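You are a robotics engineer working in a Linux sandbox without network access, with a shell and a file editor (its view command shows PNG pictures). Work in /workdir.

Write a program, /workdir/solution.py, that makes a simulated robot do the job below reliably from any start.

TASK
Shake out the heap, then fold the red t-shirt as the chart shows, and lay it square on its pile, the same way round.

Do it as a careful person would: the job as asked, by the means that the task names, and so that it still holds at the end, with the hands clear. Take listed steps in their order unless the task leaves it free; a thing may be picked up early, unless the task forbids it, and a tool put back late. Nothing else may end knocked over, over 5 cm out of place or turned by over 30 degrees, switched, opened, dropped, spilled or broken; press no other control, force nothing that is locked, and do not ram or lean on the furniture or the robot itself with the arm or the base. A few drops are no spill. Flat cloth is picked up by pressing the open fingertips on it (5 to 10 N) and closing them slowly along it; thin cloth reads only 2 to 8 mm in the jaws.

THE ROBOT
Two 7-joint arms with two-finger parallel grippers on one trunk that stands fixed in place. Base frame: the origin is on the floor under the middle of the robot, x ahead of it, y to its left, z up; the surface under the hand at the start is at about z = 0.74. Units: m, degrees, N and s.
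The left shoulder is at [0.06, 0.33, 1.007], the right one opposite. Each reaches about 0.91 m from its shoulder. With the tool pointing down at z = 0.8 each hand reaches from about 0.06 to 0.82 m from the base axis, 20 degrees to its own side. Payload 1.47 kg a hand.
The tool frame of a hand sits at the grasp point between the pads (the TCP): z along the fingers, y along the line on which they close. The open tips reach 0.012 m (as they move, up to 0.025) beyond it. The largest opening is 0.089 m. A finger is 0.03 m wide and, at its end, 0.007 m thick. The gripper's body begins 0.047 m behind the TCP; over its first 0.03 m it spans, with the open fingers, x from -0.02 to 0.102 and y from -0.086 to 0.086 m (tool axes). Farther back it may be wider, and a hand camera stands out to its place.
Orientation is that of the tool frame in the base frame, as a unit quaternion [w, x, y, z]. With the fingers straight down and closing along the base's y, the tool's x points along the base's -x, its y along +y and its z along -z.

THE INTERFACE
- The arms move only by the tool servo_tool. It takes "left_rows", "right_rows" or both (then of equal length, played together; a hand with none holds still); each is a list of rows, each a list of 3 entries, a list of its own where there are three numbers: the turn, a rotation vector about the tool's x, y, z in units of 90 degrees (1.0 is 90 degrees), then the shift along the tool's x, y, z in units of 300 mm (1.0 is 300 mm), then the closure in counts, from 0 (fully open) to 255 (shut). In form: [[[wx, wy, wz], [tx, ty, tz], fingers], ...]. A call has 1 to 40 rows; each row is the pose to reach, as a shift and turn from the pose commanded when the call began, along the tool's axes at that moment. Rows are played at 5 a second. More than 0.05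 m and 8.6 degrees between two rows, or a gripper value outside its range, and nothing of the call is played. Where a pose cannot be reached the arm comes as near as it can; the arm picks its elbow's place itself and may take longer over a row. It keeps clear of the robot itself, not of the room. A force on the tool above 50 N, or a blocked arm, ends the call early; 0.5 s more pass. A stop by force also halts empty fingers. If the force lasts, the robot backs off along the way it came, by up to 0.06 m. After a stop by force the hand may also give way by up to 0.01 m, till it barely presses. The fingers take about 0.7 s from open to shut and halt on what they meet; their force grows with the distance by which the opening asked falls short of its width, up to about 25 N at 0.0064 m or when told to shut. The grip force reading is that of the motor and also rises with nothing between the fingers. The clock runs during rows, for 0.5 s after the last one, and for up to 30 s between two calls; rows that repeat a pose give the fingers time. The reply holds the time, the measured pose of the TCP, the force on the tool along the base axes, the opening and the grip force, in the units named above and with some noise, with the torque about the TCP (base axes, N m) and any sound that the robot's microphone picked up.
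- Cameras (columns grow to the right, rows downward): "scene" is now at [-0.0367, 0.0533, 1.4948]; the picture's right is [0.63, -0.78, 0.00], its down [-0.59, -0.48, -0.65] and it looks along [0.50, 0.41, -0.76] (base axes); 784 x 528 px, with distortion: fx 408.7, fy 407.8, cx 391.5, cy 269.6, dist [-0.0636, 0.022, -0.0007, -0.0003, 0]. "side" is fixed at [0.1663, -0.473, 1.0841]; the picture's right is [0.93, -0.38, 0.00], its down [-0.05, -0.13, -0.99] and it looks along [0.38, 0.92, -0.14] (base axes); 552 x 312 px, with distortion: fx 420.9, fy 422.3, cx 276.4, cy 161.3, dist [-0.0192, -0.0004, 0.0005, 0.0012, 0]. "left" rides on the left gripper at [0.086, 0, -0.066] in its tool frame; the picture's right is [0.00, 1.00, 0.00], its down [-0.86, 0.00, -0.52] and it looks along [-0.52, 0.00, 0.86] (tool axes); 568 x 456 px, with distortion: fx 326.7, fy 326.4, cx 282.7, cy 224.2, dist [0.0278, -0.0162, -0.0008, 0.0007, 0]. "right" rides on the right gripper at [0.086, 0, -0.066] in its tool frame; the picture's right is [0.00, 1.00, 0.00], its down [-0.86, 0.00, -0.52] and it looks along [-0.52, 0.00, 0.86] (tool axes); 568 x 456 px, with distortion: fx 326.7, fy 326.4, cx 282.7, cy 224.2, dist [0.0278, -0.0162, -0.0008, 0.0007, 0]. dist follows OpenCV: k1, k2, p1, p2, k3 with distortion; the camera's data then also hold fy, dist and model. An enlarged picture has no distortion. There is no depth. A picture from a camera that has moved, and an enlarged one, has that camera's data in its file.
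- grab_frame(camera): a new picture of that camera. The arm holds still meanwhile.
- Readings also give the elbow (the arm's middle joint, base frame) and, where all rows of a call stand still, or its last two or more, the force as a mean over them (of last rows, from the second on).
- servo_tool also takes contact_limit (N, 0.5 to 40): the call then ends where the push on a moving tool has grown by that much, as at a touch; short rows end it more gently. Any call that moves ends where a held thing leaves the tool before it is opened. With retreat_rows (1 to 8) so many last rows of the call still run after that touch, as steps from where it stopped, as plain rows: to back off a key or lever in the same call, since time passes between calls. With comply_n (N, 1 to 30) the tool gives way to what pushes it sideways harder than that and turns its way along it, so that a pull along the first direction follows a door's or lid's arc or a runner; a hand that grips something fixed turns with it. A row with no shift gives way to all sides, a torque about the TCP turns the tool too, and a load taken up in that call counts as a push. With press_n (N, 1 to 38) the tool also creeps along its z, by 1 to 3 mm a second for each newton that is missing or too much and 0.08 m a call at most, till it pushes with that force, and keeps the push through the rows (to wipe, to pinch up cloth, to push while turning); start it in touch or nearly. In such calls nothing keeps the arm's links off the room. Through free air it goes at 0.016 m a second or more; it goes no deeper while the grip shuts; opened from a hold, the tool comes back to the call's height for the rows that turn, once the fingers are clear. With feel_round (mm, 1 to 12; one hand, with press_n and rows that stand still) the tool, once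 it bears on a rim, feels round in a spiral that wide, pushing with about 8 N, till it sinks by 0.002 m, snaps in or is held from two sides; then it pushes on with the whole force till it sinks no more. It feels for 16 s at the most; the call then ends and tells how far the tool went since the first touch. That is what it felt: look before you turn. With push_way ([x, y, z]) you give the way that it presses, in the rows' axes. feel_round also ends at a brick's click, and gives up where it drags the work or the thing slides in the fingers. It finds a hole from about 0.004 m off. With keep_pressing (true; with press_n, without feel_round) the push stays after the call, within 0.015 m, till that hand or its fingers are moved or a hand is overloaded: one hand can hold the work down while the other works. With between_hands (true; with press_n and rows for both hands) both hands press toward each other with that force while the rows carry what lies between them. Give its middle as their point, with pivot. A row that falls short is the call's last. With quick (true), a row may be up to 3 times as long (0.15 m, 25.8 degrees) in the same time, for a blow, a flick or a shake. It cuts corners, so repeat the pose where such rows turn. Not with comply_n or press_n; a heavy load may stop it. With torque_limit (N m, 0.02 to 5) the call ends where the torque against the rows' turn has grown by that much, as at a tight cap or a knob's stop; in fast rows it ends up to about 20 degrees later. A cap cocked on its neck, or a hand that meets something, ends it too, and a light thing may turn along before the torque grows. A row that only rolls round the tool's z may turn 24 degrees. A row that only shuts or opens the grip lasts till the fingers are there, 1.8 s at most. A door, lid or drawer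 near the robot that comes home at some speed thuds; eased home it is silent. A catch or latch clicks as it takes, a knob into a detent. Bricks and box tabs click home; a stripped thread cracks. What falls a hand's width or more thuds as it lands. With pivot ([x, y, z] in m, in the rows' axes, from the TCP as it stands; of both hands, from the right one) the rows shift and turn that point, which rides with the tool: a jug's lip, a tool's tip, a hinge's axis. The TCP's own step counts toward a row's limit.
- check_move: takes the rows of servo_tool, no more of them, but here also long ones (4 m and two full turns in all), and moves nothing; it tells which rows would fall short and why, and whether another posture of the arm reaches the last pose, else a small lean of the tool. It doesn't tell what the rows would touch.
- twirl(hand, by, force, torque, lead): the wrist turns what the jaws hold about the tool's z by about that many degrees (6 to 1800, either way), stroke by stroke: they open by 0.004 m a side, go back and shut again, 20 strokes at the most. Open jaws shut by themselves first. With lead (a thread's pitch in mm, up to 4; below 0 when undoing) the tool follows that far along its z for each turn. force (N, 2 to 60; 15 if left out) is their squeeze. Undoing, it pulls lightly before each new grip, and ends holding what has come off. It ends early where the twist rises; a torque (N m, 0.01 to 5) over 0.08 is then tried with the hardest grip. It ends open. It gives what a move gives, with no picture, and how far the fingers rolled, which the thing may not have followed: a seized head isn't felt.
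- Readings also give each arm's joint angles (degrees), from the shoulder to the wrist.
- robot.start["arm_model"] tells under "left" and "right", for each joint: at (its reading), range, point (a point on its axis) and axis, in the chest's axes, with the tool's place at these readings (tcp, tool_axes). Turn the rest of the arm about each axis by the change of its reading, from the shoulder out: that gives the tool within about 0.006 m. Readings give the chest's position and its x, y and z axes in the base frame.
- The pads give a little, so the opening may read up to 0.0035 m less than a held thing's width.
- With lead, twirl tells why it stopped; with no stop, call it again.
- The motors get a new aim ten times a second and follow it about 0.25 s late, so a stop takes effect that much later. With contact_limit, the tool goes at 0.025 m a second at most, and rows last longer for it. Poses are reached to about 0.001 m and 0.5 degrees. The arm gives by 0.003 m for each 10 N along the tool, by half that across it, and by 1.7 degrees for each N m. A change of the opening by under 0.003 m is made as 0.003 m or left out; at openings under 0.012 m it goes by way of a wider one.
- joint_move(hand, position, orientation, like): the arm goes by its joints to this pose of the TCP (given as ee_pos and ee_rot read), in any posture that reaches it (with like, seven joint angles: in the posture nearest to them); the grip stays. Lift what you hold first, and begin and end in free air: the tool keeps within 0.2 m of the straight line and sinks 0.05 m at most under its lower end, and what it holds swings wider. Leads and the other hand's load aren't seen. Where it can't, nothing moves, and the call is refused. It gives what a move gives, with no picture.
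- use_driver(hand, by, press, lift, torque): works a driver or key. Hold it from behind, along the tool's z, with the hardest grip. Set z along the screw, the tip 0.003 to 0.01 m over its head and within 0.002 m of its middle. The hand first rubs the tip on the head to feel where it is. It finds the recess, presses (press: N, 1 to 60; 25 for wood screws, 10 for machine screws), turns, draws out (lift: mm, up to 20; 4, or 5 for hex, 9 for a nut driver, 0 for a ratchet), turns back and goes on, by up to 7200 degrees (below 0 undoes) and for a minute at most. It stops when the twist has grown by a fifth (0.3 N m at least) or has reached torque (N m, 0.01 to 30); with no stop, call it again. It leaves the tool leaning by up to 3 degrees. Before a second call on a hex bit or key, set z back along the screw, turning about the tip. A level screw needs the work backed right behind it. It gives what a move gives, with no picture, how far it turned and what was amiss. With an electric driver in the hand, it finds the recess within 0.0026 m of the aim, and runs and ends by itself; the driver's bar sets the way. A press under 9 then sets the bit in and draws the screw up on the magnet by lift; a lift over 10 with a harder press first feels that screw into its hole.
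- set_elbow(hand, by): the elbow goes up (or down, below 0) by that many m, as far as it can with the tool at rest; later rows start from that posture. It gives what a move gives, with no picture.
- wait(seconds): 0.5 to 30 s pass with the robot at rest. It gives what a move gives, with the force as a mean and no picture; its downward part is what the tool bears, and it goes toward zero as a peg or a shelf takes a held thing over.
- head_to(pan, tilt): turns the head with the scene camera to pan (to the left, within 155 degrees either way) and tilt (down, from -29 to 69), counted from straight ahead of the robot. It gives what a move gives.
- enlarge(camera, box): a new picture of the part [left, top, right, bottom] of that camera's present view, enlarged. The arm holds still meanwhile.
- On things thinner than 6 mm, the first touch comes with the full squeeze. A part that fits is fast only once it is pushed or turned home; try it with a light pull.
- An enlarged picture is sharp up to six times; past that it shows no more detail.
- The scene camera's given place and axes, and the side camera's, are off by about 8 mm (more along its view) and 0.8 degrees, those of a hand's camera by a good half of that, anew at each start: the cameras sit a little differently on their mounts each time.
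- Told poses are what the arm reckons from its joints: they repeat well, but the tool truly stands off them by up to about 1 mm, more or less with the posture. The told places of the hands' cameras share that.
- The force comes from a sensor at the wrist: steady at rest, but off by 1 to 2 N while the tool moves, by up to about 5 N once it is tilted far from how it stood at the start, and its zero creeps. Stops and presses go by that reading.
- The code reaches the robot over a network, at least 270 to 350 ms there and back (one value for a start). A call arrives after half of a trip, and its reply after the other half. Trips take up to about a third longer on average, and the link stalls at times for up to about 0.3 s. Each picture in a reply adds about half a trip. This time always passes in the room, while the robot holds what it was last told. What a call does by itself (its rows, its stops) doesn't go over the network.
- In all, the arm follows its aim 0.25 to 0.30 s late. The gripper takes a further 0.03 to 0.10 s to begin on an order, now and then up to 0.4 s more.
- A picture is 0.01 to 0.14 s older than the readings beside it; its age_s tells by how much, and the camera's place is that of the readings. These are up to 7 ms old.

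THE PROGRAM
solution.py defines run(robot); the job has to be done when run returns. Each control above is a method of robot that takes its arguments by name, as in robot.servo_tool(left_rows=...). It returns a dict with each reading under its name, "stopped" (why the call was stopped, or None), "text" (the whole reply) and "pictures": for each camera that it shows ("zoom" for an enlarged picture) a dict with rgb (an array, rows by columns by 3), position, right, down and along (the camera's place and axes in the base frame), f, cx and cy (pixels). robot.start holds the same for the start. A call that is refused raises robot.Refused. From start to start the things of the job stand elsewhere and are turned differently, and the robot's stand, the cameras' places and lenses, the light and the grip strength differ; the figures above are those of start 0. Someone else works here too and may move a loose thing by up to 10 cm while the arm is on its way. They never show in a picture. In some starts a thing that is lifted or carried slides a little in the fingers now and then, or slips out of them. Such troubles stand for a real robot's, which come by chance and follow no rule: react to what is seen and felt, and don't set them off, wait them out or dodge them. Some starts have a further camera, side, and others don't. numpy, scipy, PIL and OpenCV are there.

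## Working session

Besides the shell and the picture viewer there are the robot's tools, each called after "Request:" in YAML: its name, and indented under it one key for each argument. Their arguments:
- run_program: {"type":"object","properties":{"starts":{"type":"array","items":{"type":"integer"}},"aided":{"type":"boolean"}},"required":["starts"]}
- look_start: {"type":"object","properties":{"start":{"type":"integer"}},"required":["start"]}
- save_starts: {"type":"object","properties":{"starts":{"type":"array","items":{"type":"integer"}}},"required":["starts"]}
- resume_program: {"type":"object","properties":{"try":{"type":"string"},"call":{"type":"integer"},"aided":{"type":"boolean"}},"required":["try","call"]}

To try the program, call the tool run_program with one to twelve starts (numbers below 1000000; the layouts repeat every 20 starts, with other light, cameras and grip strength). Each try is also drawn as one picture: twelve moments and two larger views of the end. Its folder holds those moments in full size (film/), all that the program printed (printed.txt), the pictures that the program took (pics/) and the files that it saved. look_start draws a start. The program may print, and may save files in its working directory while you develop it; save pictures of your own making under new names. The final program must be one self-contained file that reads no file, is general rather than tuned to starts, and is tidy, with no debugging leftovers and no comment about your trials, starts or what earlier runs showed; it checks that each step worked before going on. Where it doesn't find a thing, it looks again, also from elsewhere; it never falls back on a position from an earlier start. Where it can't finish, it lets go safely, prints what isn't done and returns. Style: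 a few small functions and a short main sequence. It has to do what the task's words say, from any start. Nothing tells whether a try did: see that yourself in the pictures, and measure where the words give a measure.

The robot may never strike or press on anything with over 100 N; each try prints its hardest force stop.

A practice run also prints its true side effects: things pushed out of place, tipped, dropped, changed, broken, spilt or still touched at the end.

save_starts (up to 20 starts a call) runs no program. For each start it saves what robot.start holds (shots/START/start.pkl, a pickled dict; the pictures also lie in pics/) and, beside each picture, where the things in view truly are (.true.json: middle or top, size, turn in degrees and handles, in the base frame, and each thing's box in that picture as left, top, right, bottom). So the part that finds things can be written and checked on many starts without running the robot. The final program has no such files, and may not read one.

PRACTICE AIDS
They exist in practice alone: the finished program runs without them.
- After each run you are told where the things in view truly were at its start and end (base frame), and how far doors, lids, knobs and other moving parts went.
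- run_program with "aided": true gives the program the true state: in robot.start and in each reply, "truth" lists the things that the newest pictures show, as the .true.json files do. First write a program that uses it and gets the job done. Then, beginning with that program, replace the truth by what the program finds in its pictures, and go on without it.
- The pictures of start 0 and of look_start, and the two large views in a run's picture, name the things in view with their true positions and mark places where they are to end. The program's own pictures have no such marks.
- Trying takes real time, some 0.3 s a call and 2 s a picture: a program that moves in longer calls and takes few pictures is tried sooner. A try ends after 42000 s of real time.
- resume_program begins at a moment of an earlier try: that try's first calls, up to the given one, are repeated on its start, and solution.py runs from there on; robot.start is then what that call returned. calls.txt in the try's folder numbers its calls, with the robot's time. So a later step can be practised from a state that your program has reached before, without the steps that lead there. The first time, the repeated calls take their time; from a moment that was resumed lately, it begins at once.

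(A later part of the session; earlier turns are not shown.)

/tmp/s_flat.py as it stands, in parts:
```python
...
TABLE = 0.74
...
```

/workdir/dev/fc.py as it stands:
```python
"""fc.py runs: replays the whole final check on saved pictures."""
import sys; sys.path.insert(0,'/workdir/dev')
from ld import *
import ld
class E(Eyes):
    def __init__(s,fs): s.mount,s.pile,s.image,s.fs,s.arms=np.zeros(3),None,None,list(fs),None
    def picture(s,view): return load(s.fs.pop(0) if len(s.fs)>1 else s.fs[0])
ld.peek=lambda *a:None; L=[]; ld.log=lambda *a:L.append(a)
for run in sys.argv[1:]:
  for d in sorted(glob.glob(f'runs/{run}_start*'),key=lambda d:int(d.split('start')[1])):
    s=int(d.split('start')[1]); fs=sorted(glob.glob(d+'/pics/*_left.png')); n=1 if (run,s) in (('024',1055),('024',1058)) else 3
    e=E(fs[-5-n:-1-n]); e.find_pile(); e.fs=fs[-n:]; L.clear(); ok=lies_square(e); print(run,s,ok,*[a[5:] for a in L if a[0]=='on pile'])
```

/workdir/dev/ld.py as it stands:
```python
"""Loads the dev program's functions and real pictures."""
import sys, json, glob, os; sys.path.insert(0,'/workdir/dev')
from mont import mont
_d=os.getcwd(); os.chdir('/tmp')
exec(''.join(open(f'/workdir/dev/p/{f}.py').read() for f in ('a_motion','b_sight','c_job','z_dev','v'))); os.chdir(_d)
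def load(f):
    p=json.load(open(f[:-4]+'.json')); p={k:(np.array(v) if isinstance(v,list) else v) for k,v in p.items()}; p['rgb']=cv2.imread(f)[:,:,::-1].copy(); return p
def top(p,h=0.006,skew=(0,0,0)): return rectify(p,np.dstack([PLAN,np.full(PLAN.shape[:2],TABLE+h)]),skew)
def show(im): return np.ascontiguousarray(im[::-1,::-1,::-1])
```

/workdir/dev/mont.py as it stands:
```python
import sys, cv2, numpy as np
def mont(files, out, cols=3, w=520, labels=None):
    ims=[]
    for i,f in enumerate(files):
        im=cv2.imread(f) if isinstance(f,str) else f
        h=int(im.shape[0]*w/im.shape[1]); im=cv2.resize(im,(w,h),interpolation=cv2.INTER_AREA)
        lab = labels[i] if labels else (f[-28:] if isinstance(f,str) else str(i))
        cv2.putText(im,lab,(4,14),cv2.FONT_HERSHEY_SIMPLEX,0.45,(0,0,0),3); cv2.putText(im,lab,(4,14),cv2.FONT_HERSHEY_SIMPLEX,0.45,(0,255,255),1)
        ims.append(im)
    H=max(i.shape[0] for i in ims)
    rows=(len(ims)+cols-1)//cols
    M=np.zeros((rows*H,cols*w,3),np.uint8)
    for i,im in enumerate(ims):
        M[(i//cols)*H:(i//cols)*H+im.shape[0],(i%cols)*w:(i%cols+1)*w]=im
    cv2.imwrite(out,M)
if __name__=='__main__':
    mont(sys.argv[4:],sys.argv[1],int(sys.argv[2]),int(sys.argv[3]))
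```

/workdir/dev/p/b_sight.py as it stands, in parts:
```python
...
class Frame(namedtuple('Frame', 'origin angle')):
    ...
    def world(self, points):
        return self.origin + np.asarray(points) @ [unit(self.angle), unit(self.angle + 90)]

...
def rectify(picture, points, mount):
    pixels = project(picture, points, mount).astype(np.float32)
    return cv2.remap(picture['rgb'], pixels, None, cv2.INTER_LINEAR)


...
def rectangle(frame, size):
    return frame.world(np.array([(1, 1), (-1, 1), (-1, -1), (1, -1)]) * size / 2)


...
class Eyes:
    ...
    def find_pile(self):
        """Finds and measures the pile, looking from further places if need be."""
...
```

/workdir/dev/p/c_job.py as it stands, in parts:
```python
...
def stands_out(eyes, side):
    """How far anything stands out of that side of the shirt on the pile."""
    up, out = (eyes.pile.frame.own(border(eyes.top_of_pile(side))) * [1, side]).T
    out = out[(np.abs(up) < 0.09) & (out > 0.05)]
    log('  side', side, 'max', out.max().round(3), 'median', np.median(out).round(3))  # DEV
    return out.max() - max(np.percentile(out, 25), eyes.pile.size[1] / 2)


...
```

Request:
run_program:
  starts: [401,403,405,407,408,409,411,412,415,416,417,419]

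```text
start 401: the program ran to its end; ended at 783 s after 360 calls; force stops 0; side effects: none; picture: runs/028_start401/film.png
truly, at the start (base frame, m): red t-shirt middle [0.443, 0.434, 0.772], its own corners (two of the hem, then the upper outer ends) [[0.364, 0.43, 0.741], [0.436, 0.439, 0.741], [0.492, 0.336, 0.741], [0.388, 0.511, 0.741]], the middle of its top edge [0.527, 0.412, 0.745], 20% lying open; folded red t-shirt middle [0.392, 0.055, 0.779], turned -74.0 degrees; folded red t-shirt middle [0.402, 0.067, 0.758], turned -77.0 degrees; shirt board middle [0.396, 0.061, 0.746], turned -75.0 degrees
truly, at the end (base frame, m): red t-shirt middle [0.392, 0.059, 0.804], its own corners (two of the hem, then the upper outer ends) [[0.45, 0.123, 0.791], [0.461, 0.042, 0.799], [0.425, 0.038, 0.807], [0.427, 0.076, 0.81]], the middle of its top edge [0.509, 0.084, 0.782], 26% lying open; folded red t-shirt middle [0.392, 0.055, 0.779], turned -74.0 degrees

start 403: the program ran to its end; ended at 285 s after 134 calls; force stops 0; side effects: none; picture: runs/028_start403/film.png
truly, at the start (base frame, m): red t-shirt middle [0.437, 0.416, 0.772], its own corners (two of the hem, then the upper outer ends) [[0.516, 0.421, 0.741], [0.444, 0.412, 0.741], [0.387, 0.514, 0.741], [0.492, 0.339, 0.741]], the middle of its top edge [0.353, 0.438, 0.745], 20% lying open; folded red t-shirt middle [0.352, 0.03, 0.779], turned -89.0 degrees; folded red t-shirt middle [0.362, 0.034, 0.758], turned -92.0 degrees; shirt board middle [0.358, 0.035, 0.746], turned -90.0 degrees
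truly, at the end (base frame, m): red t-shirt middle [0.352, 0.031, 0.804], its own corners (two of the hem, then the upper outer ends) [[0.44, 0.086, 0.791], [0.436, -0.001, 0.797], [0.374, 0.07, 0.807], [0.378, -0.004, 0.808]], the middle of its top edge [0.47, 0.035, 0.79], 27% lying open; folded red t-shirt middle [0.352, 0.03, 0.779], turned -89.0 degrees

start 405: the program ran to its end; ended at 224 s after 111 calls; force stops 0; side effects: none; picture: runs/028_start405/film.png
truly, at the start (base frame, m): red t-shirt middle [0.443, 0.434, 0.772], its own corners (two of the hem, then the upper outer ends) [[0.364, 0.43, 0.741], [0.436, 0.439, 0.741], [0.492, 0.336, 0.741], [0.388, 0.511, 0.741]], the middle of its top edge [0.527, 0.412, 0.745], 20% lying open; folded red t-shirt middle [0.455, 0.04, 0.779], turned -94.0 degrees; folded red t-shirt middle [0.465, 0.039, 0.758], turned -97.0 degrees; shirt board middle [0.46, 0.044, 0.746], turned -95.0 degrees
truly, at the end (base frame, m): red t-shirt middle [0.449, 0.041, 0.806], its own corners (two of the hem, then the upper outer ends) [[0.537, 0.052, 0.8], [0.521, -0.013, 0.802], [0.485, 0.039, 0.795], [0.486, 0.041, 0.824]], the middle of its top edge [0.569, 0.025, 0.79], 28% lying open; folded red t-shirt middle [0.455, 0.04, 0.779], turned -94.0 degrees

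start 407: the program ran to its end; ended at 344 s after 161 calls; force stops 0; side effects: none; picture: runs/028_start407/film.png
truly, at the start (base frame, m): red t-shirt middle [0.443, 0.434, 0.772], its own corners (two of the hem, then the upper outer ends) [[0.364, 0.43, 0.741], [0.436, 0.439, 0.741], [0.492, 0.336, 0.741], [0.388, 0.511, 0.741]], the middle of its top edge [0.527, 0.412, 0.745], 20% lying open; folded red t-shirt middle [0.456, 0.071, 0.779], turned -63.0 degrees; folded red t-shirt middle [0.463, 0.076, 0.758], turned -66.0 degrees; shirt board middle [0.458, 0.078, 0.746], turned -65.0 degrees
truly, at the end (base frame, m): red t-shirt middle [0.453, 0.071, 0.804], its own corners (two of the hem, then the upper outer ends) [[0.506, 0.138, 0.794], [0.548, 0.038, 0.808], [0.468, 0.124, 0.81], [0.513, 0.042, 0.809]], the middle of its top edge [0.555, 0.13, 0.789], 28% lying open; folded red t-shirt middle [0.456, 0.071, 0.779], turned -63.0 degrees

start 408: the program ran to its end; ended at 849 s after 391 calls; force stops 0; side effects: none; picture: runs/028_start408/film.png
truly, at the start (base frame, m): red t-shirt middle [0.437, 0.416, 0.772], its own corners (two of the hem, then the upper outer ends) [[0.516, 0.421, 0.741], [0.444, 0.412, 0.741], [0.387, 0.514, 0.741], [0.492, 0.339, 0.741]], the middle of its top edge [0.353, 0.438, 0.745], 20% lying open; folded red t-shirt middle [0.482, 0.078, 0.779], turned -101.0 degrees; folded red t-shirt middle [0.491, 0.076, 0.758], turned -104.0 degrees; shirt board middle [0.488, 0.081, 0.746], turned -102.0 degrees
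truly, at the end (base frame, m): red t-shirt middle [0.477, 0.078, 0.804], its own corners (two of the hem, then the upper outer ends) [[0.576, 0.103, 0.8], [0.555, 0.014, 0.801], [0.524, 0.104, 0.807], [0.504, 0.044, 0.812]], the middle of its top edge [0.587, 0.05, 0.791], 27% lying open; folded red t-shirt middle [0.482, 0.078, 0.779], turned -101.0 degrees

start 409: the program ran to its end; ended at 235 s after 116 calls; force stops 0; side effects: none; picture: runs/028_start409/film.png
truly, at the start (base frame, m): red t-shirt middle [0.443, 0.434, 0.772], its own corners (two of the hem, then the upper outer ends) [[0.364, 0.43, 0.741], [0.436, 0.439, 0.741], [0.492, 0.336, 0.741], [0.388, 0.511, 0.741]], the middle of its top edge [0.527, 0.412, 0.745], 20% lying open; folded red t-shirt middle [0.391, 0.067, 0.779], turned -83.0 degrees; folded red t-shirt middle [0.402, 0.077, 0.758], turned -85.0 degrees; shirt board middle [0.395, 0.072, 0.746], turned -84.0 degrees
truly, at the end (base frame, m): red t-shirt middle [0.389, 0.066, 0.804], its own corners (two of the hem, then the upper outer ends) [[0.471, 0.117, 0.798], [0.469, 0.03, 0.809], [0.43, 0.07, 0.807], [0.419, 0.07, 0.82]], the middle of its top edge [0.501, 0.082, 0.79], 29% lying open; folded red t-shirt middle [0.391, 0.067, 0.779], turned -83.0 degrees

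start 411: the program ran to its end; ended at 228 s after 111 calls; force stops 0; side effects: none; picture: runs/028_start411/film.png
truly, at the start (base frame, m): red t-shirt middle [0.443, 0.434, 0.772], its own corners (two of the hem, then the upper outer ends) [[0.364, 0.43, 0.741], [0.436, 0.439, 0.741], [0.492, 0.336, 0.741], [0.388, 0.511, 0.741]], the middle of its top edge [0.527, 0.412, 0.745], 20% lying open; folded red t-shirt middle [0.381, 0.058, 0.779], turned -99.0 degrees; folded red t-shirt middle [0.39, 0.055, 0.758], turned -102.0 degrees; shirt board middle [0.386, 0.062, 0.746], turned -101.0 degrees
truly, at the end (base frame, m): red t-shirt middle [0.374, 0.064, 0.806], its own corners (two of the hem, then the upper outer ends) [[0.46, 0.073, 0.801], [0.443, 0.015, 0.796], [0.388, 0.095, 0.805], [0.422, 0.026, 0.816]], the middle of its top edge [0.487, 0.048, 0.791], 26% lying open; folded red t-shirt middle [0.381, 0.058, 0.779], turned -99.0 degrees

start 412: the program ran to its end; ended at 279 s after 133 calls; force stops 0; side effects: none; picture: runs/028_start412/film.png
truly, at the start (base frame, m): red t-shirt middle [0.437, 0.416, 0.772], its own corners (two of the hem, then the upper outer ends) [[0.516, 0.42, 0.741], [0.444, 0.411, 0.741], [0.388, 0.514, 0.741], [0.492, 0.339, 0.741]], the middle of its top edge [0.353, 0.438, 0.745], 20% lying open; folded red t-shirt middle [0.395, 0.065, 0.779], turned -92.0 degrees; folded red t-shirt middle [0.405, 0.066, 0.758], turned -95.0 degrees; shirt board middle [0.4, 0.069, 0.746], turned -93.0 degrees
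truly, at the end (base frame, m): red t-shirt middle [0.384, 0.065, 0.804], its own corners (two of the hem, then the upper outer ends) [[0.466, 0.087, 0.815], [0.467, 0.019, 0.805], [0.417, 0.111, 0.798], [0.432, 0.03, 0.808]], the middle of its top edge [0.498, 0.068, 0.795], 26% lying open; folded red t-shirt middle [0.395, 0.065, 0.779], turned -92.0 degrees

start 415: the program ran to its end; ended at 311 s after 147 calls; force stops 0; side effects: none; picture: runs/028_start415/film.png
truly, at the start (base frame, m): red t-shirt middle [0.437, 0.416, 0.772], its own corners (two of the hem, then the upper outer ends) [[0.516, 0.421, 0.741], [0.444, 0.412, 0.741], [0.387, 0.514, 0.741], [0.492, 0.339, 0.741]], the middle of its top edge [0.353, 0.438, 0.745], 20% lying open; folded red t-shirt middle [0.495, 0.072, 0.779], turned -90.0 degrees; folded red t-shirt middle [0.505, 0.075, 0.758], turned -93.0 degrees; shirt board middle [0.501, 0.076, 0.746], turned -91.0 degrees
truly, at the end (base frame, m): red t-shirt middle [0.49, 0.076, 0.804], its own corners (two of the hem, then the upper outer ends) [[0.562, 0.124, 0.796], [0.581, 0.027, 0.797], [0.531, 0.083, 0.798], [0.526, 0.06, 0.815]], the middle of its top edge [0.615, 0.071, 0.79], 29% lying open; folded red t-shirt middle [0.495, 0.072, 0.779], turned -90.0 degrees

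start 416: the program ran to its end; ended at 241 s after 120 calls; force stops 0; side effects: none; picture: runs/028_start416/film.png
truly, at the start (base frame, m): red t-shirt middle [0.443, 0.434, 0.772], its own corners (two of the hem, then the upper outer ends) [[0.364, 0.43, 0.741], [0.436, 0.439, 0.741], [0.492, 0.336, 0.741], [0.388, 0.511, 0.741]], the middle of its top edge [0.527, 0.412, 0.745], 20% lying open; folded red t-shirt middle [0.357, 0.061, 0.779], turned -100.0 degrees; folded red t-shirt middle [0.366, 0.058, 0.758], turned -103.0 degrees; shirt board middle [0.363, 0.064, 0.746], turned -101.0 degrees
truly, at the end (base frame, m): red t-shirt middle [0.353, 0.065, 0.803], its own corners (two of the hem, then the upper outer ends) [[0.44, 0.111, 0.797], [0.422, 0.013, 0.805], [0.418, 0.091, 0.804], [0.373, 0.034, 0.813]], the middle of its top edge [0.463, 0.049, 0.791], 28% lying open; folded red t-shirt middle [0.357, 0.061, 0.779], turned -100.0 degrees

start 417: the program ran to its end; ended at 284 s after 137 calls; force stops 0; side effects: none; picture: runs/028_start417/film.png
truly, at the start (base frame, m): red t-shirt middle [0.437, 0.416, 0.772], its own corners (two of the hem, then the upper outer ends) [[0.516, 0.42, 0.741], [0.444, 0.411, 0.741], [0.388, 0.514, 0.741], [0.492, 0.339, 0.741]], the middle of its top edge [0.353, 0.438, 0.745], 20% lying open; folded red t-shirt middle [0.468, 0.071, 0.779], turned -92.0 degrees; folded red t-shirt middle [0.478, 0.073, 0.758], turned -94.0 degrees; shirt board middle [0.473, 0.076, 0.746], turned -93.0 degrees
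truly, at the end (base frame, m): red t-shirt middle [0.457, 0.072, 0.805], its own corners (two of the hem, then the upper outer ends) [[0.534, 0.114, 0.796], [0.544, 0.037, 0.791], [0.479, 0.112, 0.803], [0.473, 0.034, 0.808]], the middle of its top edge [0.572, 0.069, 0.791], 26% lying open; folded red t-shirt middle [0.468, 0.071, 0.779], turned -92.0 degrees

start 419: the program ran to its end; ended at 298 s after 143 calls; force stops 0; side effects: none; picture: runs/028_start419/film.png
truly, at the start (base frame, m): red t-shirt middle [0.437, 0.416, 0.772], its own corners (two of the hem, then the upper outer ends) [[0.516, 0.42, 0.741], [0.444, 0.411, 0.741], [0.388, 0.514, 0.741], [0.492, 0.339, 0.741]], the middle of its top edge [0.353, 0.438, 0.745], 20% lying open; folded red t-shirt middle [0.482, 0.055, 0.779], turned -86.0 degrees; folded red t-shirt middle [0.495, 0.062, 0.758], turned -88.0 degrees; shirt board middle [0.487, 0.06, 0.746], turned -87.0 degrees
truly, at the end (base frame, m): red t-shirt middle [0.475, 0.06, 0.803], its own corners (two of the hem, then the upper outer ends) [[0.542, 0.128, 0.794], [0.578, 0.027, 0.795], [0.516, 0.115, 0.802], [0.511, 0.016, 0.807]], the middle of its top edge [0.589, 0.068, 0.791], 27% lying open; folded red t-shirt middle [0.482, 0.055, 0.779], turned -86.0 degrees
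```

```bash
cd /workdir; cat runs/028_start*/printed.txt; python3 dev/fs.py 028 dev/m1.png; python3 dev/fc.py 028; cat dev/seq2.py
```

```text
401 h 40 pile [216. 177.] | full [234. 185.] body [219. 177.] off [6. 2.] | fold -106.0 collar 128.0 L 95/91/90 R 93/89/88 | ball [-33.   7.]
403 h 42 pile [216. 178.] | full [234. 188.] body [219. 180.] off [ 6. -1.] | fold -106.0 collar 128.0 L 95/93/91 R 93/91/89 | ball [-39.  -1.]
405 h 42 pile [220. 181.] | full [235. 200.] body [226. 186.] off [ 1. -0.] | fold -114.0 collar 121.0 L 93/92/91 R 99/91/89 | ball [-46.   3.]
407 h 42 pile [221. 181.] | full [233. 203.] body [221. 191.] off [ 3. -1.] | fold -110.0 collar 124.0 L 94/92/91 R 104/96/92 | ball [-45.  14.]
408 h 44 pile [219. 181.] | full [227. 193.] body [217. 186.] off [-1.  0.] | fold -112.0 collar 115.0 L 94/92/92 R 95/92/89 | ball [-51. -11.]
409 h 43 pile [218. 180.] | full [233. 197.] body [220. 189.] off [ 1. -1.] | fold -112.0 collar 121.0 L 96/92/91 R 101/95/92 | ball [-42.   3.]
411 h 42 pile [219. 181.] | full [230. 182.] body [219. 177.] off [0. 2.] | fold -112.0 collar 119.0 L 94/93/92 R 92/88/87 | ball [-49.   4.]
412 h 44 pile [220. 182.] | full [226. 189.] body [217. 182.] off [-4. -1.] | fold -115.0 collar 111.0 L 94/92/91 R 95/92/91 | ball [-52.   4.]
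415 h 42 pile [220. 178.] | full [238. 202.] body [228. 193.] off [2. 6.] | fold -115.0 collar 124.0 L 105/99/97 R 91/91/89 | ball [-40.   7.]
416 h 40 pile [218. 180.] | full [230. 197.] body [217. 188.] off [-1.  4.] | fold -112.0 collar 119.0 L 102/96/92 R 95/91/90 | ball [-49.   3.]
417 h 41 pile [219. 182.] | full [226. 183.] body [217. 177.] off [-4. -1.] | fold -114.0 collar 112.0 L 94/92/91 R 92/90/88 | ball [-54.  -4.]
419 h 42 pile [220. 180.] | full [238. 193.] body [221. 185.] off [-2.  4.] | fold -119.0 collar 119.0 L 101/96/92 R 93/91/90 | ball [-49. -10.]
028 401 True (np.float64(0.013), 'ball', array([-0.033,  0.007]))
028 403 True (np.float64(0.012), 'ball', array([-0.039, -0.001]))
028 405 True (np.float64(0.009), 'ball', array([-0.046,  0.003]))
028 407 True (np.float64(0.015), 'ball', array([-0.045,  0.014]))
028 408 True (np.float64(0.007), 'ball', array([-0.051, -0.011]))
028 409 True (np.float64(0.012), 'ball', array([-0.042,  0.003]))
028 411 True (np.float64(0.005), 'ball', array([-0.049,  0.004]))
028 412 True (np.float64(0.004), 'ball', array([-0.052,  0.004]))
028 415 True (np.float64(0.016), 'ball', array([-0.04 ,  0.007]))
028 416 True (np.float64(0.011), 'ball', array([-0.049,  0.003]))
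028 417 True (np.float64(0.004), 'ball', array([-0.054, -0.004]))
028 419 True (np.float64(0.009), 'ball', array([-0.049, -0.01 ]))
"""seq2.py run out starts: pictures from the flat shirt on, one row a try."""
import sys; sys.path.insert(0,'/workdir/dev')
from ld import *
ims=[];labs=[]; N=9
for s in sys.argv[3:]:
    fs=sorted(glob.glob(f'/workdir/runs/{sys.argv[1]}_start{s}/pics/*_left.png'))[5:]
    fs=fs[:-7]+[fs[-4]]
    fs=fs[-N:]
    row=[]
    for f in fs:
        im=show(top(load(f)))[50:345,120:400]; im=np.clip(255*(im/np.percentile(im,97))**0.75*0.95,0,255).astype(np.uint8); row.append(im)
    ims+=[row[0]*0]*(N-len(row))+row; labs+=['']*(N-len(row))+[s+' '+os.path.basename(f)[:3] for f in fs]
mont(ims,sys.argv[2],N,220,labs)
```

View /workdir/dev/m1.png

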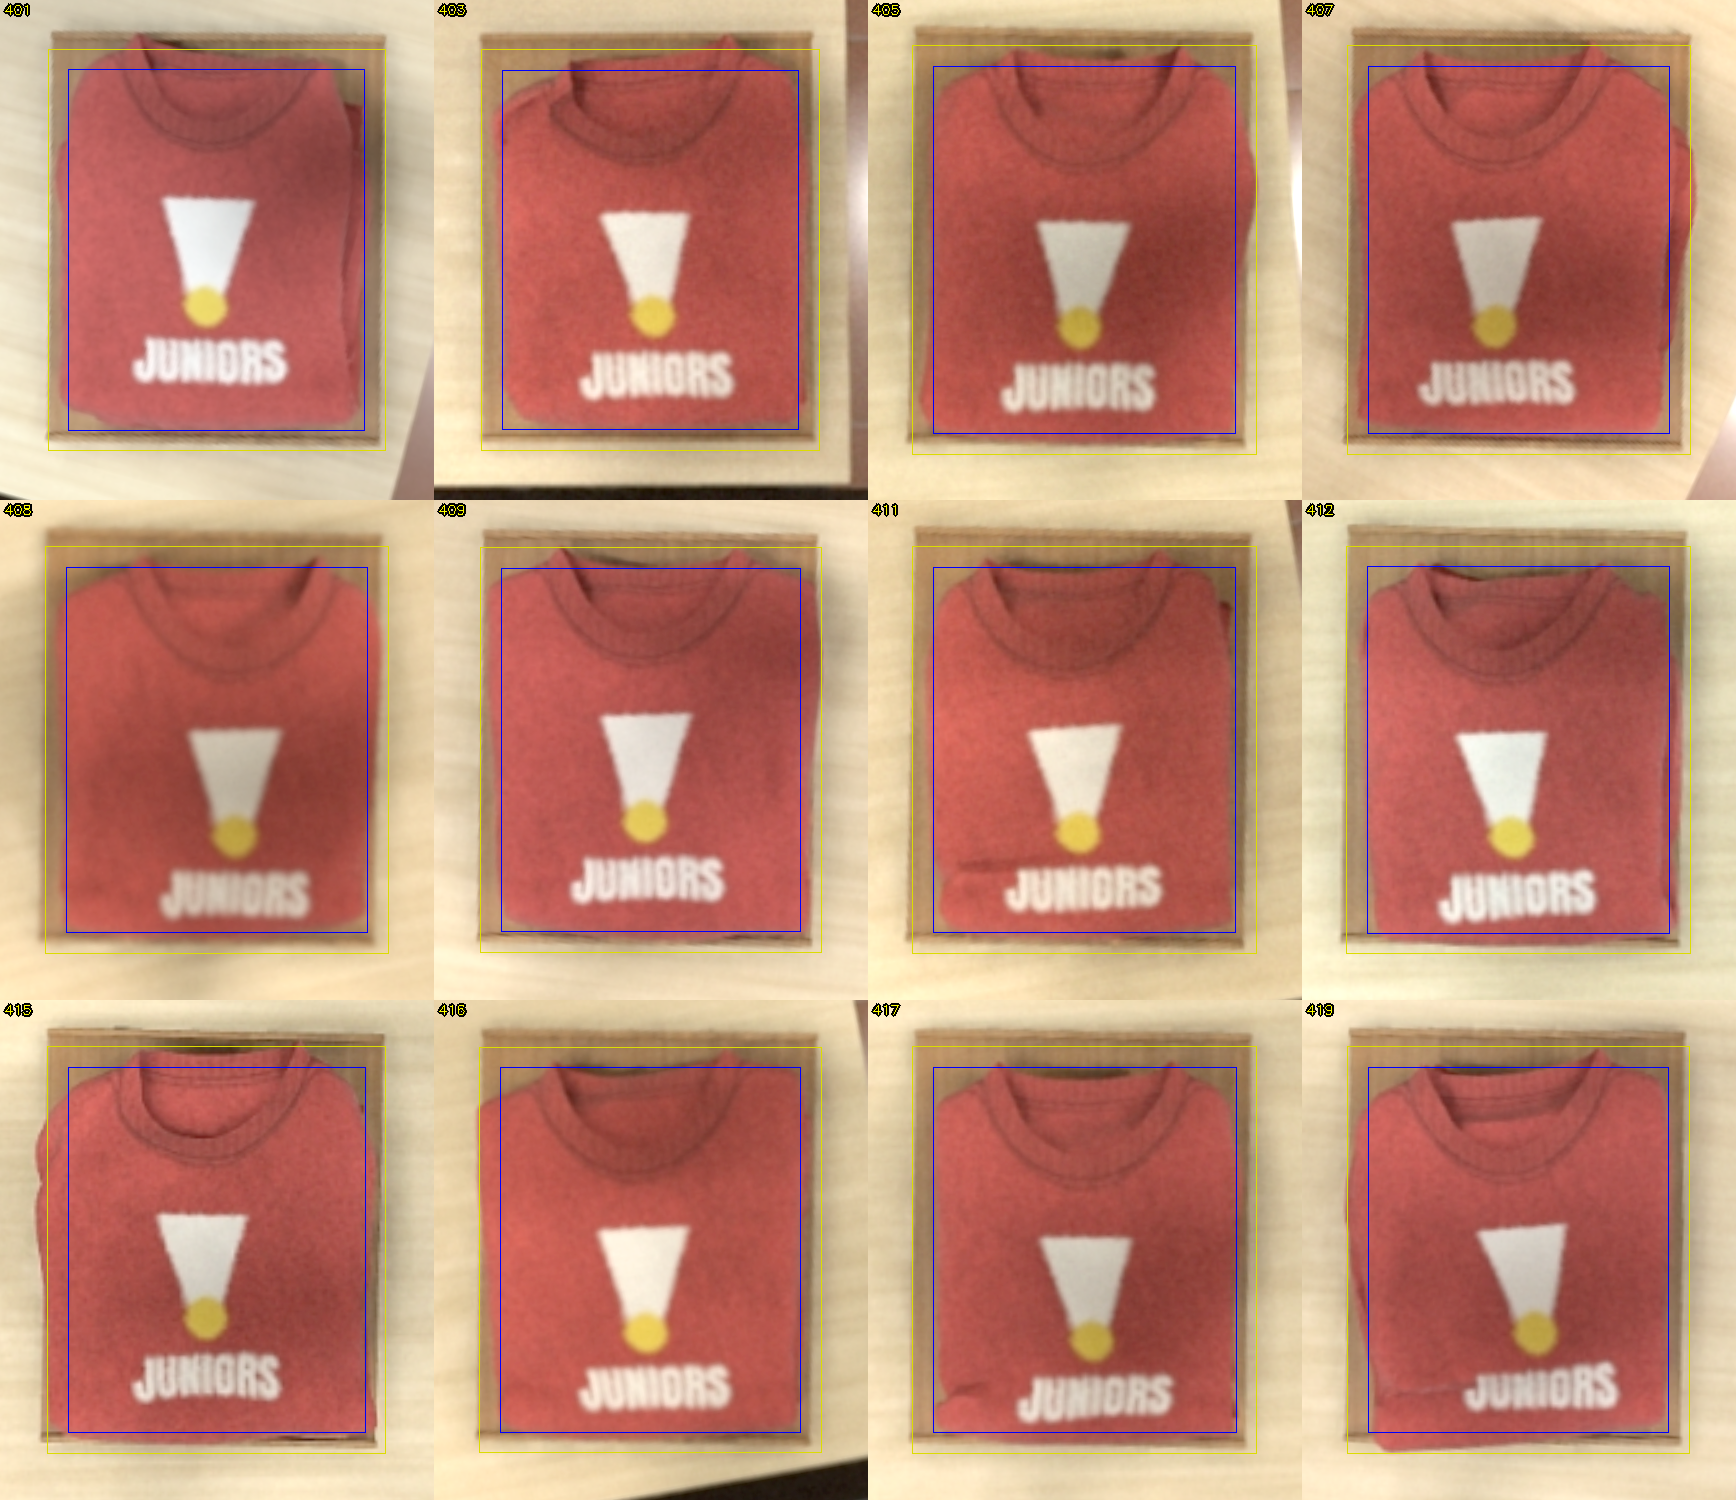

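```bash
cd /workdir; cat > /tmp/all.py <<'EOF'
import sys; sys.path.insert(0,'/workdir/dev')
from ld import *
s=sys.argv[1]; fs=sorted(glob.glob(f'runs/028_start{s}/pics/*_left.png'))[1:]
ims=[]
for f in fs:
    im=show(top(load(f),0.02))[20:370,100:600]; ims.append(np.clip(255*(im/np.percentile(im,97))**0.75*0.95,0,255).astype(np.uint8))
mont(ims,sys.argv[2],8,245,[os.path.basename(f)[:3] for f in fs])
EOF
python3 /tmp/all.py 401 dev/m1.png; python3 /tmp/all.py 408 dev/m2.png; grep -v "servo_tool\|grab_frame" runs/028_start401/calls.txt | head -20; head -12 runs/028_start401/calls.txt
```

```text
1 3.5 s joint_move
2 7.0 s joint_move
41 87.6 s joint_move
112 225.9 s joint_move
130 263.2 s joint_move
240 517.7 s joint_move
1 3.5 s joint_move
2 7.0 s joint_move
3 8.6 s servo_tool
4 8.8 s grab_frame
5 11.3 s servo_tool
6 11.6 s grab_frame
7 14.6 s servo_tool
8 14.9 s grab_frame
9 16.7 s servo_tool
10 17.0 s grab_frame
11 19.4 s servo_tool
12 19.7 s grab_frame
```

View /workdir/dev/m1.png

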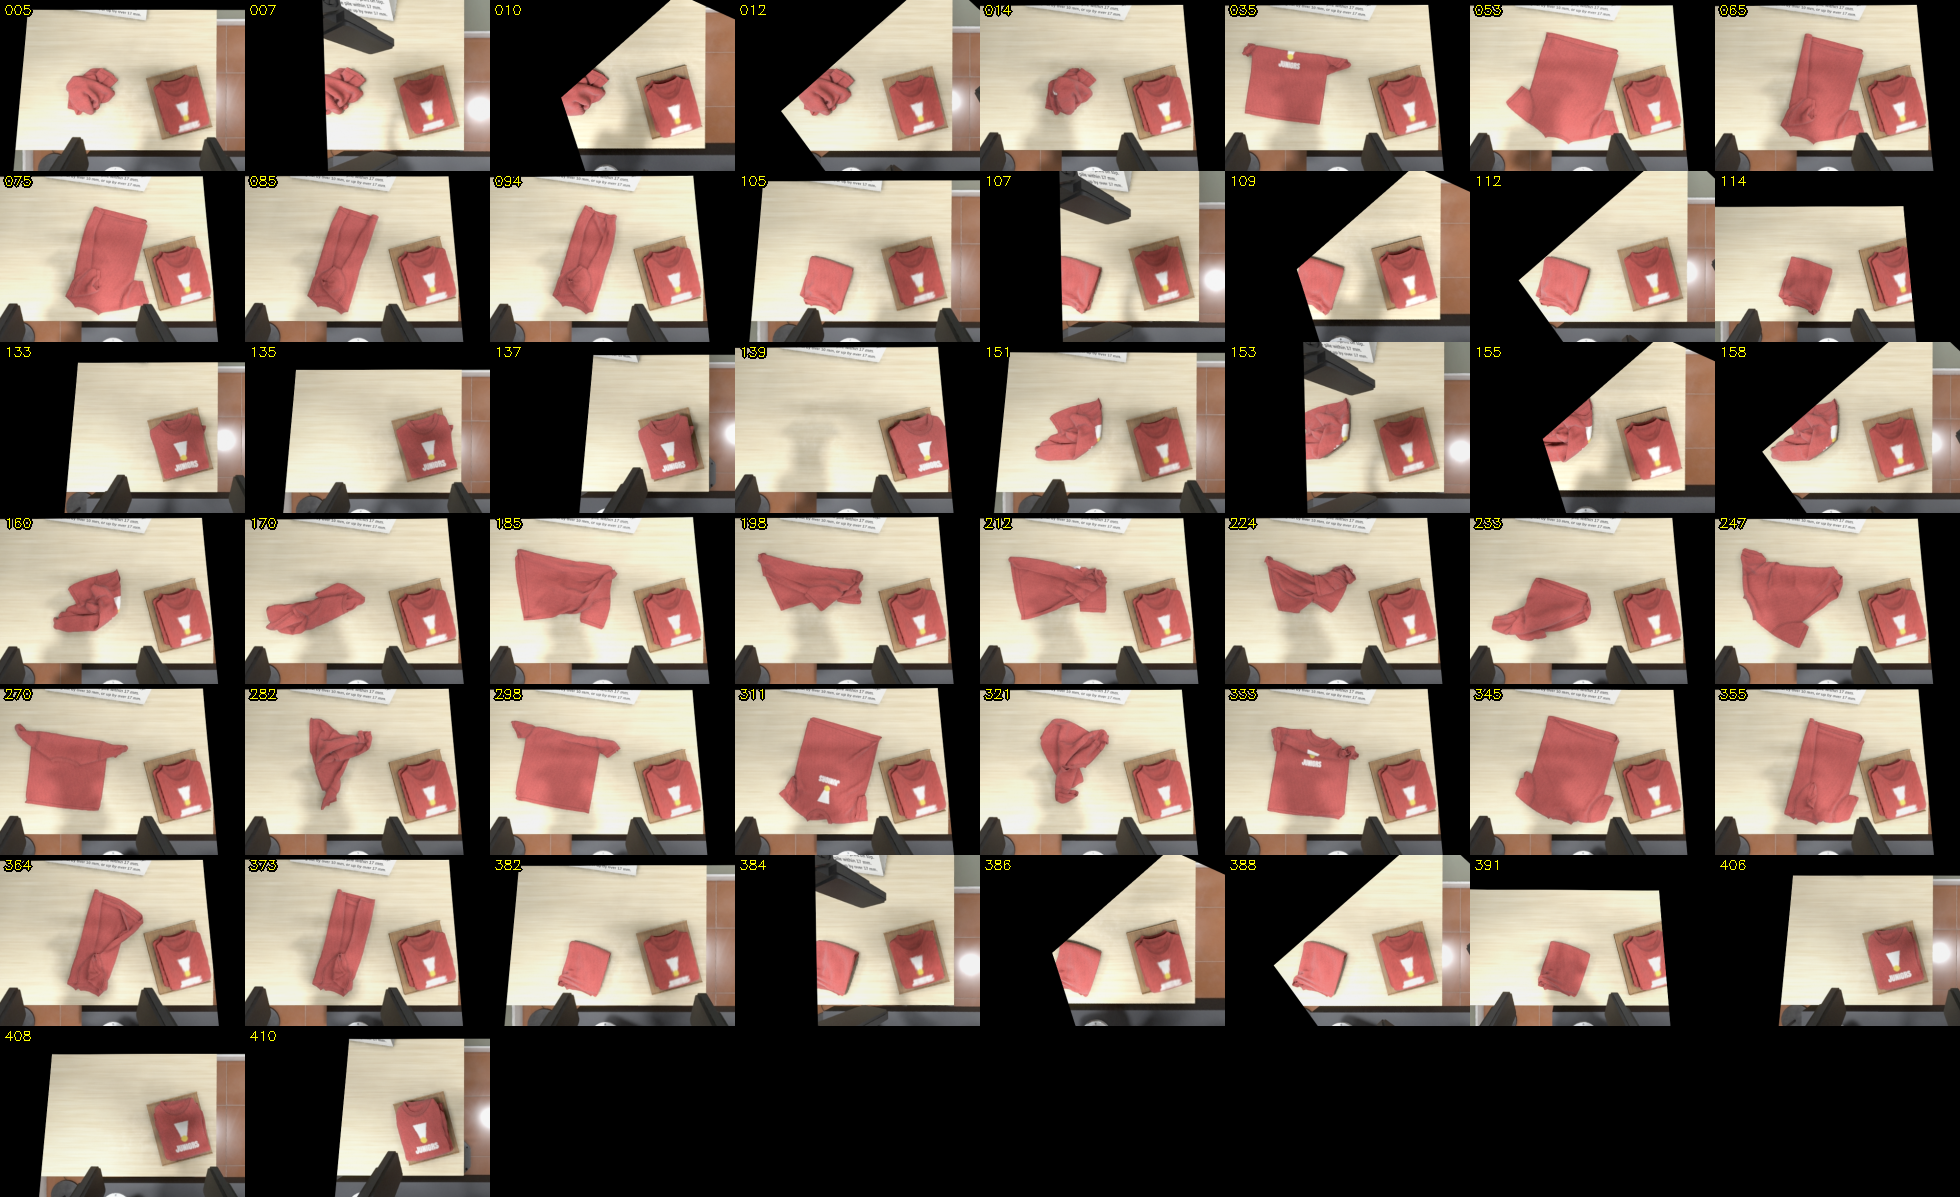

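View /workdir/dev/m2.png

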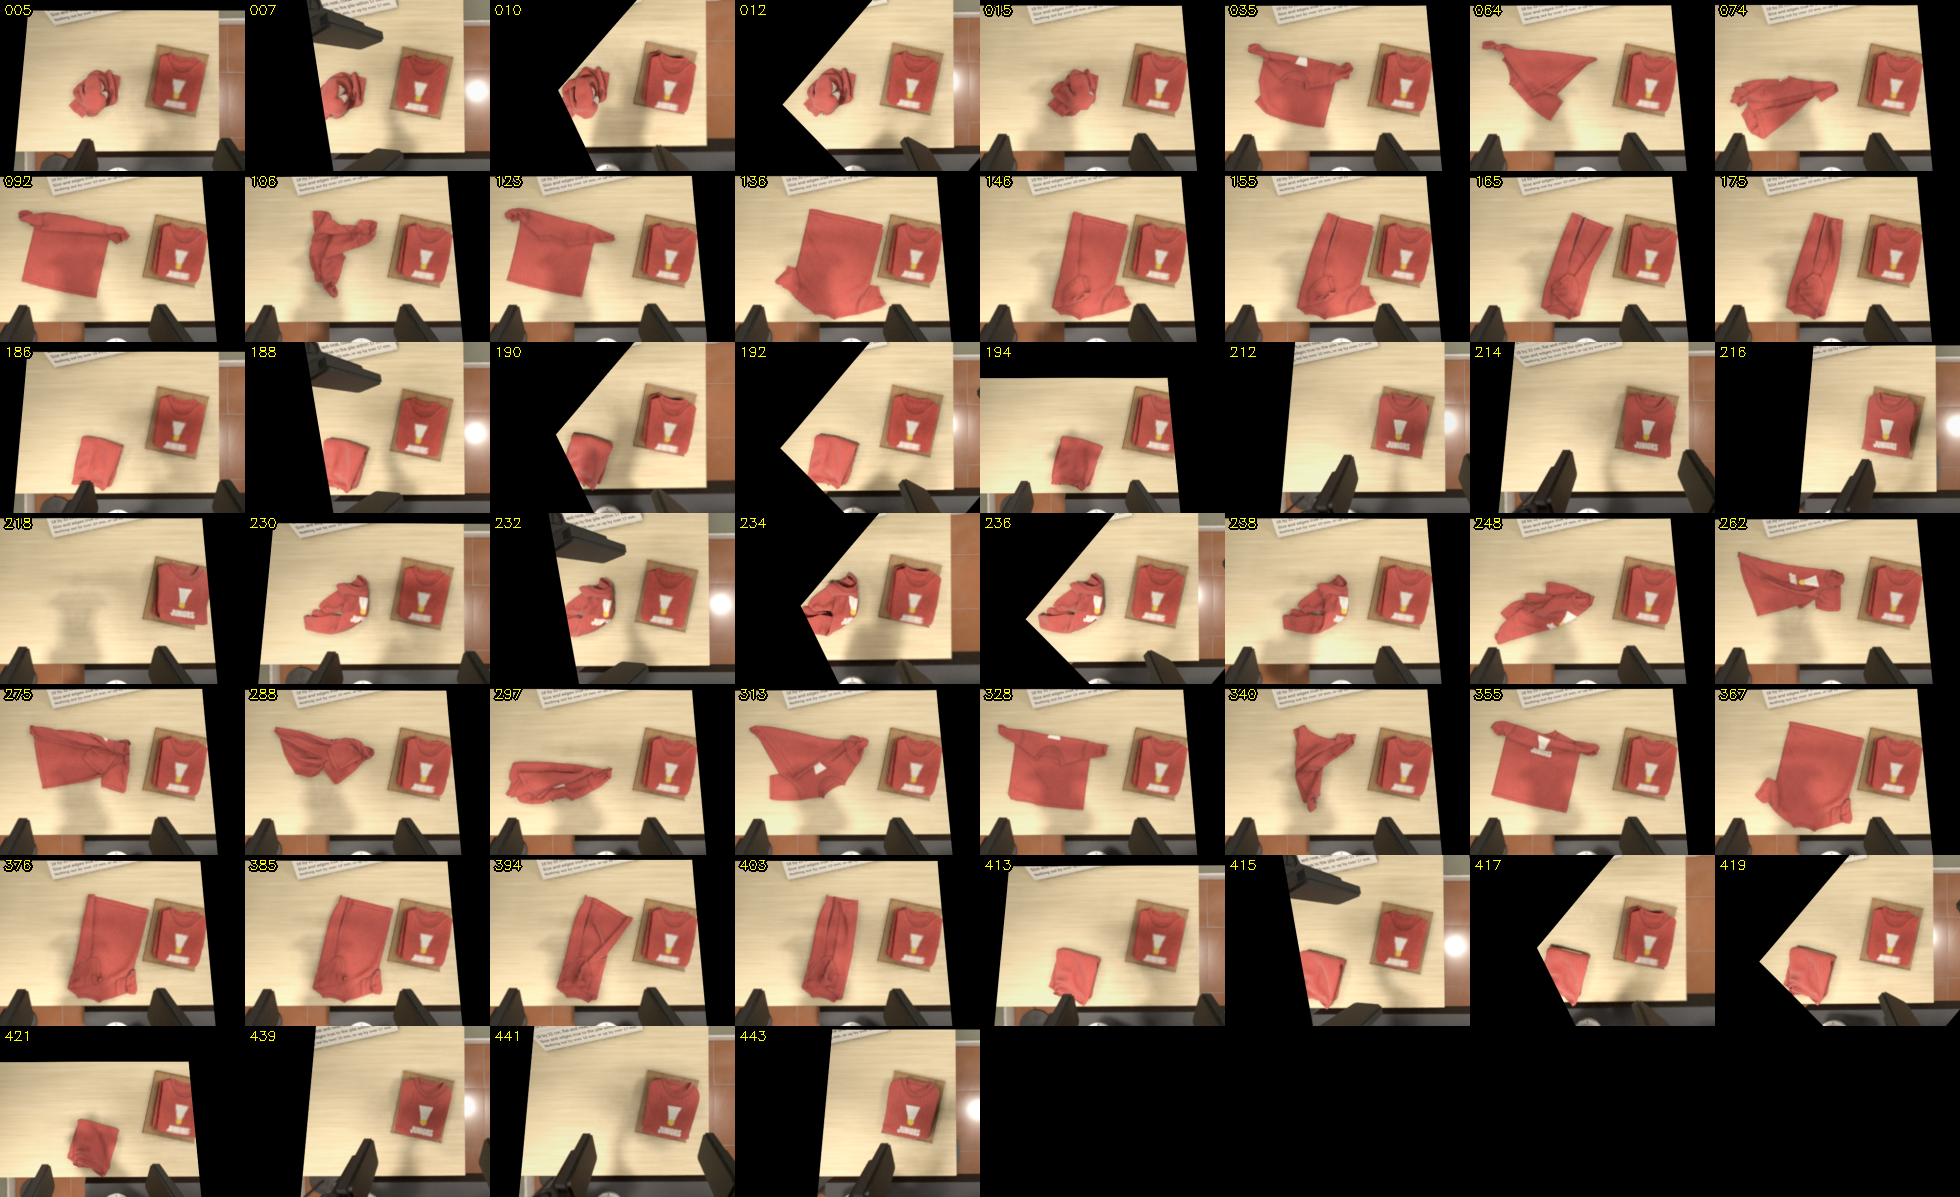

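```bash
cd /workdir; cat > /tmp/ch.py <<'EOF'
import sys; sys.path.insert(0,'/workdir/dev')
from ld import *
class E(Eyes):
    def __init__(s,fs): s.mount,s.pile,s.image,s.fs=np.zeros(3),None,None,list(fs)
    def picture(s,view): return load(s.fs.pop(0))
ims=[];labs=[]
for s,a,b in ((401,(105,107,109,112),(133,135,137)),(408,(186,188,190,192),(212,214,216))):
    F=lambda ks:[f'runs/028_start{s}/pics/{k:03d}_left.png' for k in ks]
    e=E(F(a)); e.find_pile(); P=e.pile; e.fs=F(b[1:]); print(s,round(stands_out(e,1)*1000,1),round(stands_out(e,-1)*1000,1))
    res=0.0006; G=np.dstack(np.meshgrid(np.arange(0.15,-0.15,-res),np.arange(0.13,-0.13,-res),indexing='ij')); W=np.dstack([P.frame.world(G),np.full(G.shape[:2],TABLE+P.height+0.012)])
    for f in (F(b)[0],F(b)[2]):
        im=rectify(load(f),W,e.mount)[:,:,::-1].copy(); px=lambda a,b:(int((0.13-b)/res),int((0.15-a)/res)); cv2.rectangle(im,px(*P.size/2),px(*-P.size/2),(255,0,0),1); ims.append(im); labs.append(str(s))
mont(ims,'dev/m1.png',4,434,labs)
G=np.dstack(np.meshgrid(np.arange(1.2,0.7,-0.0006),np.arange(0.85,0.05,-0.0006),indexing='ij')); W=np.dstack([G,np.full(G.shape[:2],TABLE)])
a=rectify(load('runs/028_start408/pics/015_left.png'),W,np.zeros(3))[:,:,::-1]
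cv2.imwrite('dev/m2.png',a)
EOF
python3 /tmp/ch.py; ls /workdir /workdir/runs | head -40; ls runs/00[0-3]*/pics | grep -i zoom | head
```

```text
401 8.3 18.2
408 16.0 1.3
/workdir:
dev
log.txt
pics
runs
shots
solution.py
start0

/workdir/runs:
002_start0
003_start0
004_start0
004_start1
004_start10
004_start11
004_start2
004_start3
004_start4
004_start5
004_start6
004_start7
004_start8
004_start9
005_start0
005_start1
005_start10
005_start11
005_start2
005_start3
005_start4
005_start5
005_start6
005_start7
005_start8
005_start9
006_start0
007_start0
008_start0
008_start1
001_zoom.json
001_zoom.png
```

View /workdir/dev/m1.png

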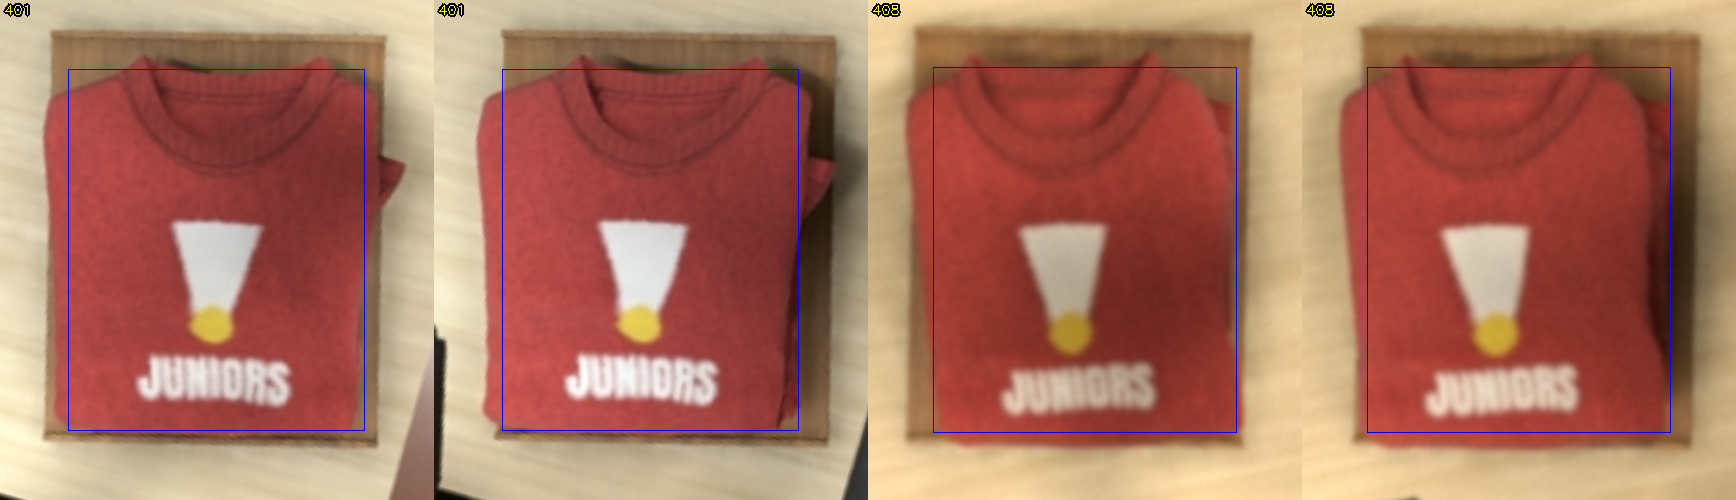

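View /workdir/dev/m2.png

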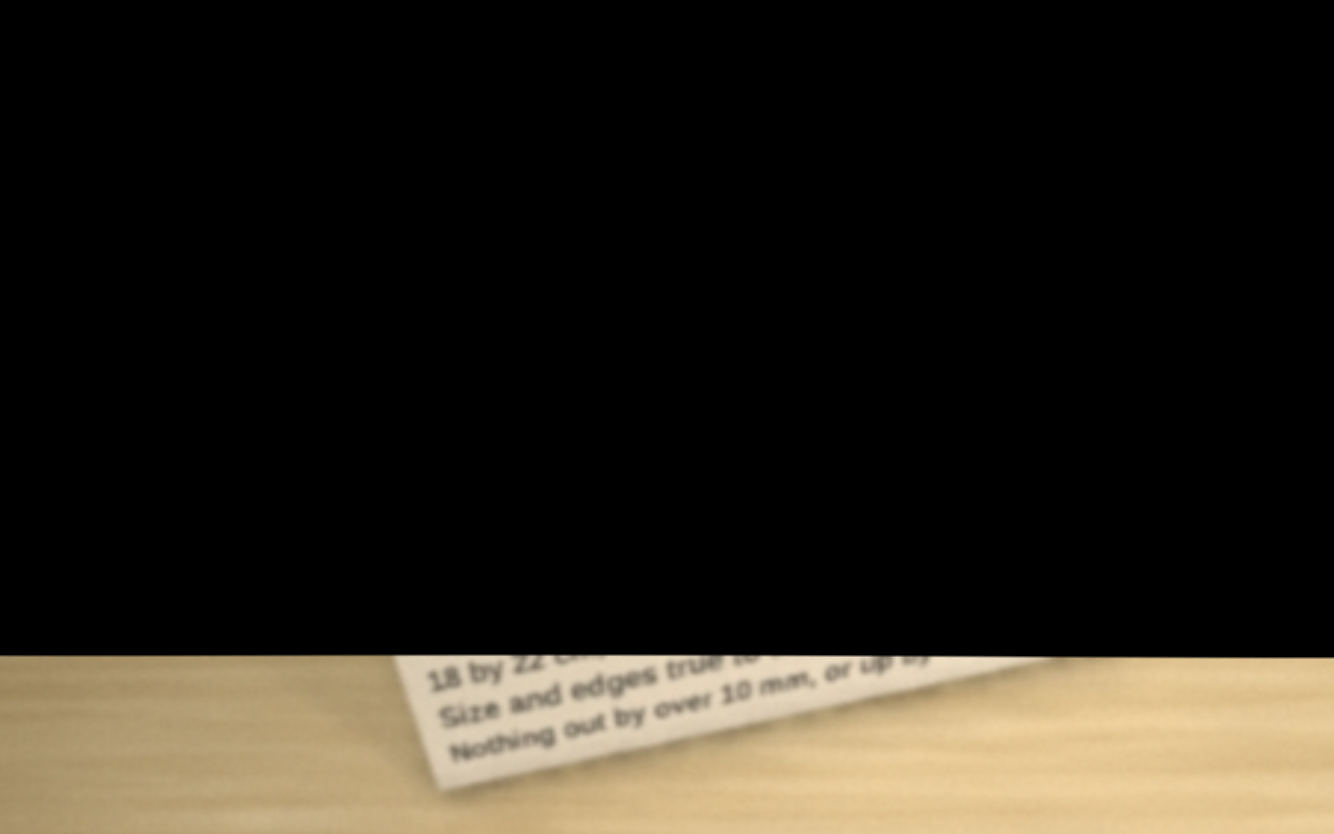

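```bash
cd /workdir; ls runs/*/pics/*zoom*.png | head; cp $(ls runs/*/pics/*zoom*.png | head -1) dev/m2.png
```

```text
runs/002_start0/pics/001_zoom.png
runs/004_start0/pics/033_zoom.png
runs/004_start1/pics/033_zoom.png
runs/004_start10/pics/033_zoom.png
runs/004_start11/pics/033_zoom.png
runs/004_start2/pics/033_zoom.png
runs/004_start3/pics/034_zoom.png
runs/004_start4/pics/033_zoom.png
runs/004_start5/pics/034_zoom.png
runs/004_start6/pics/033_zoom.png
```

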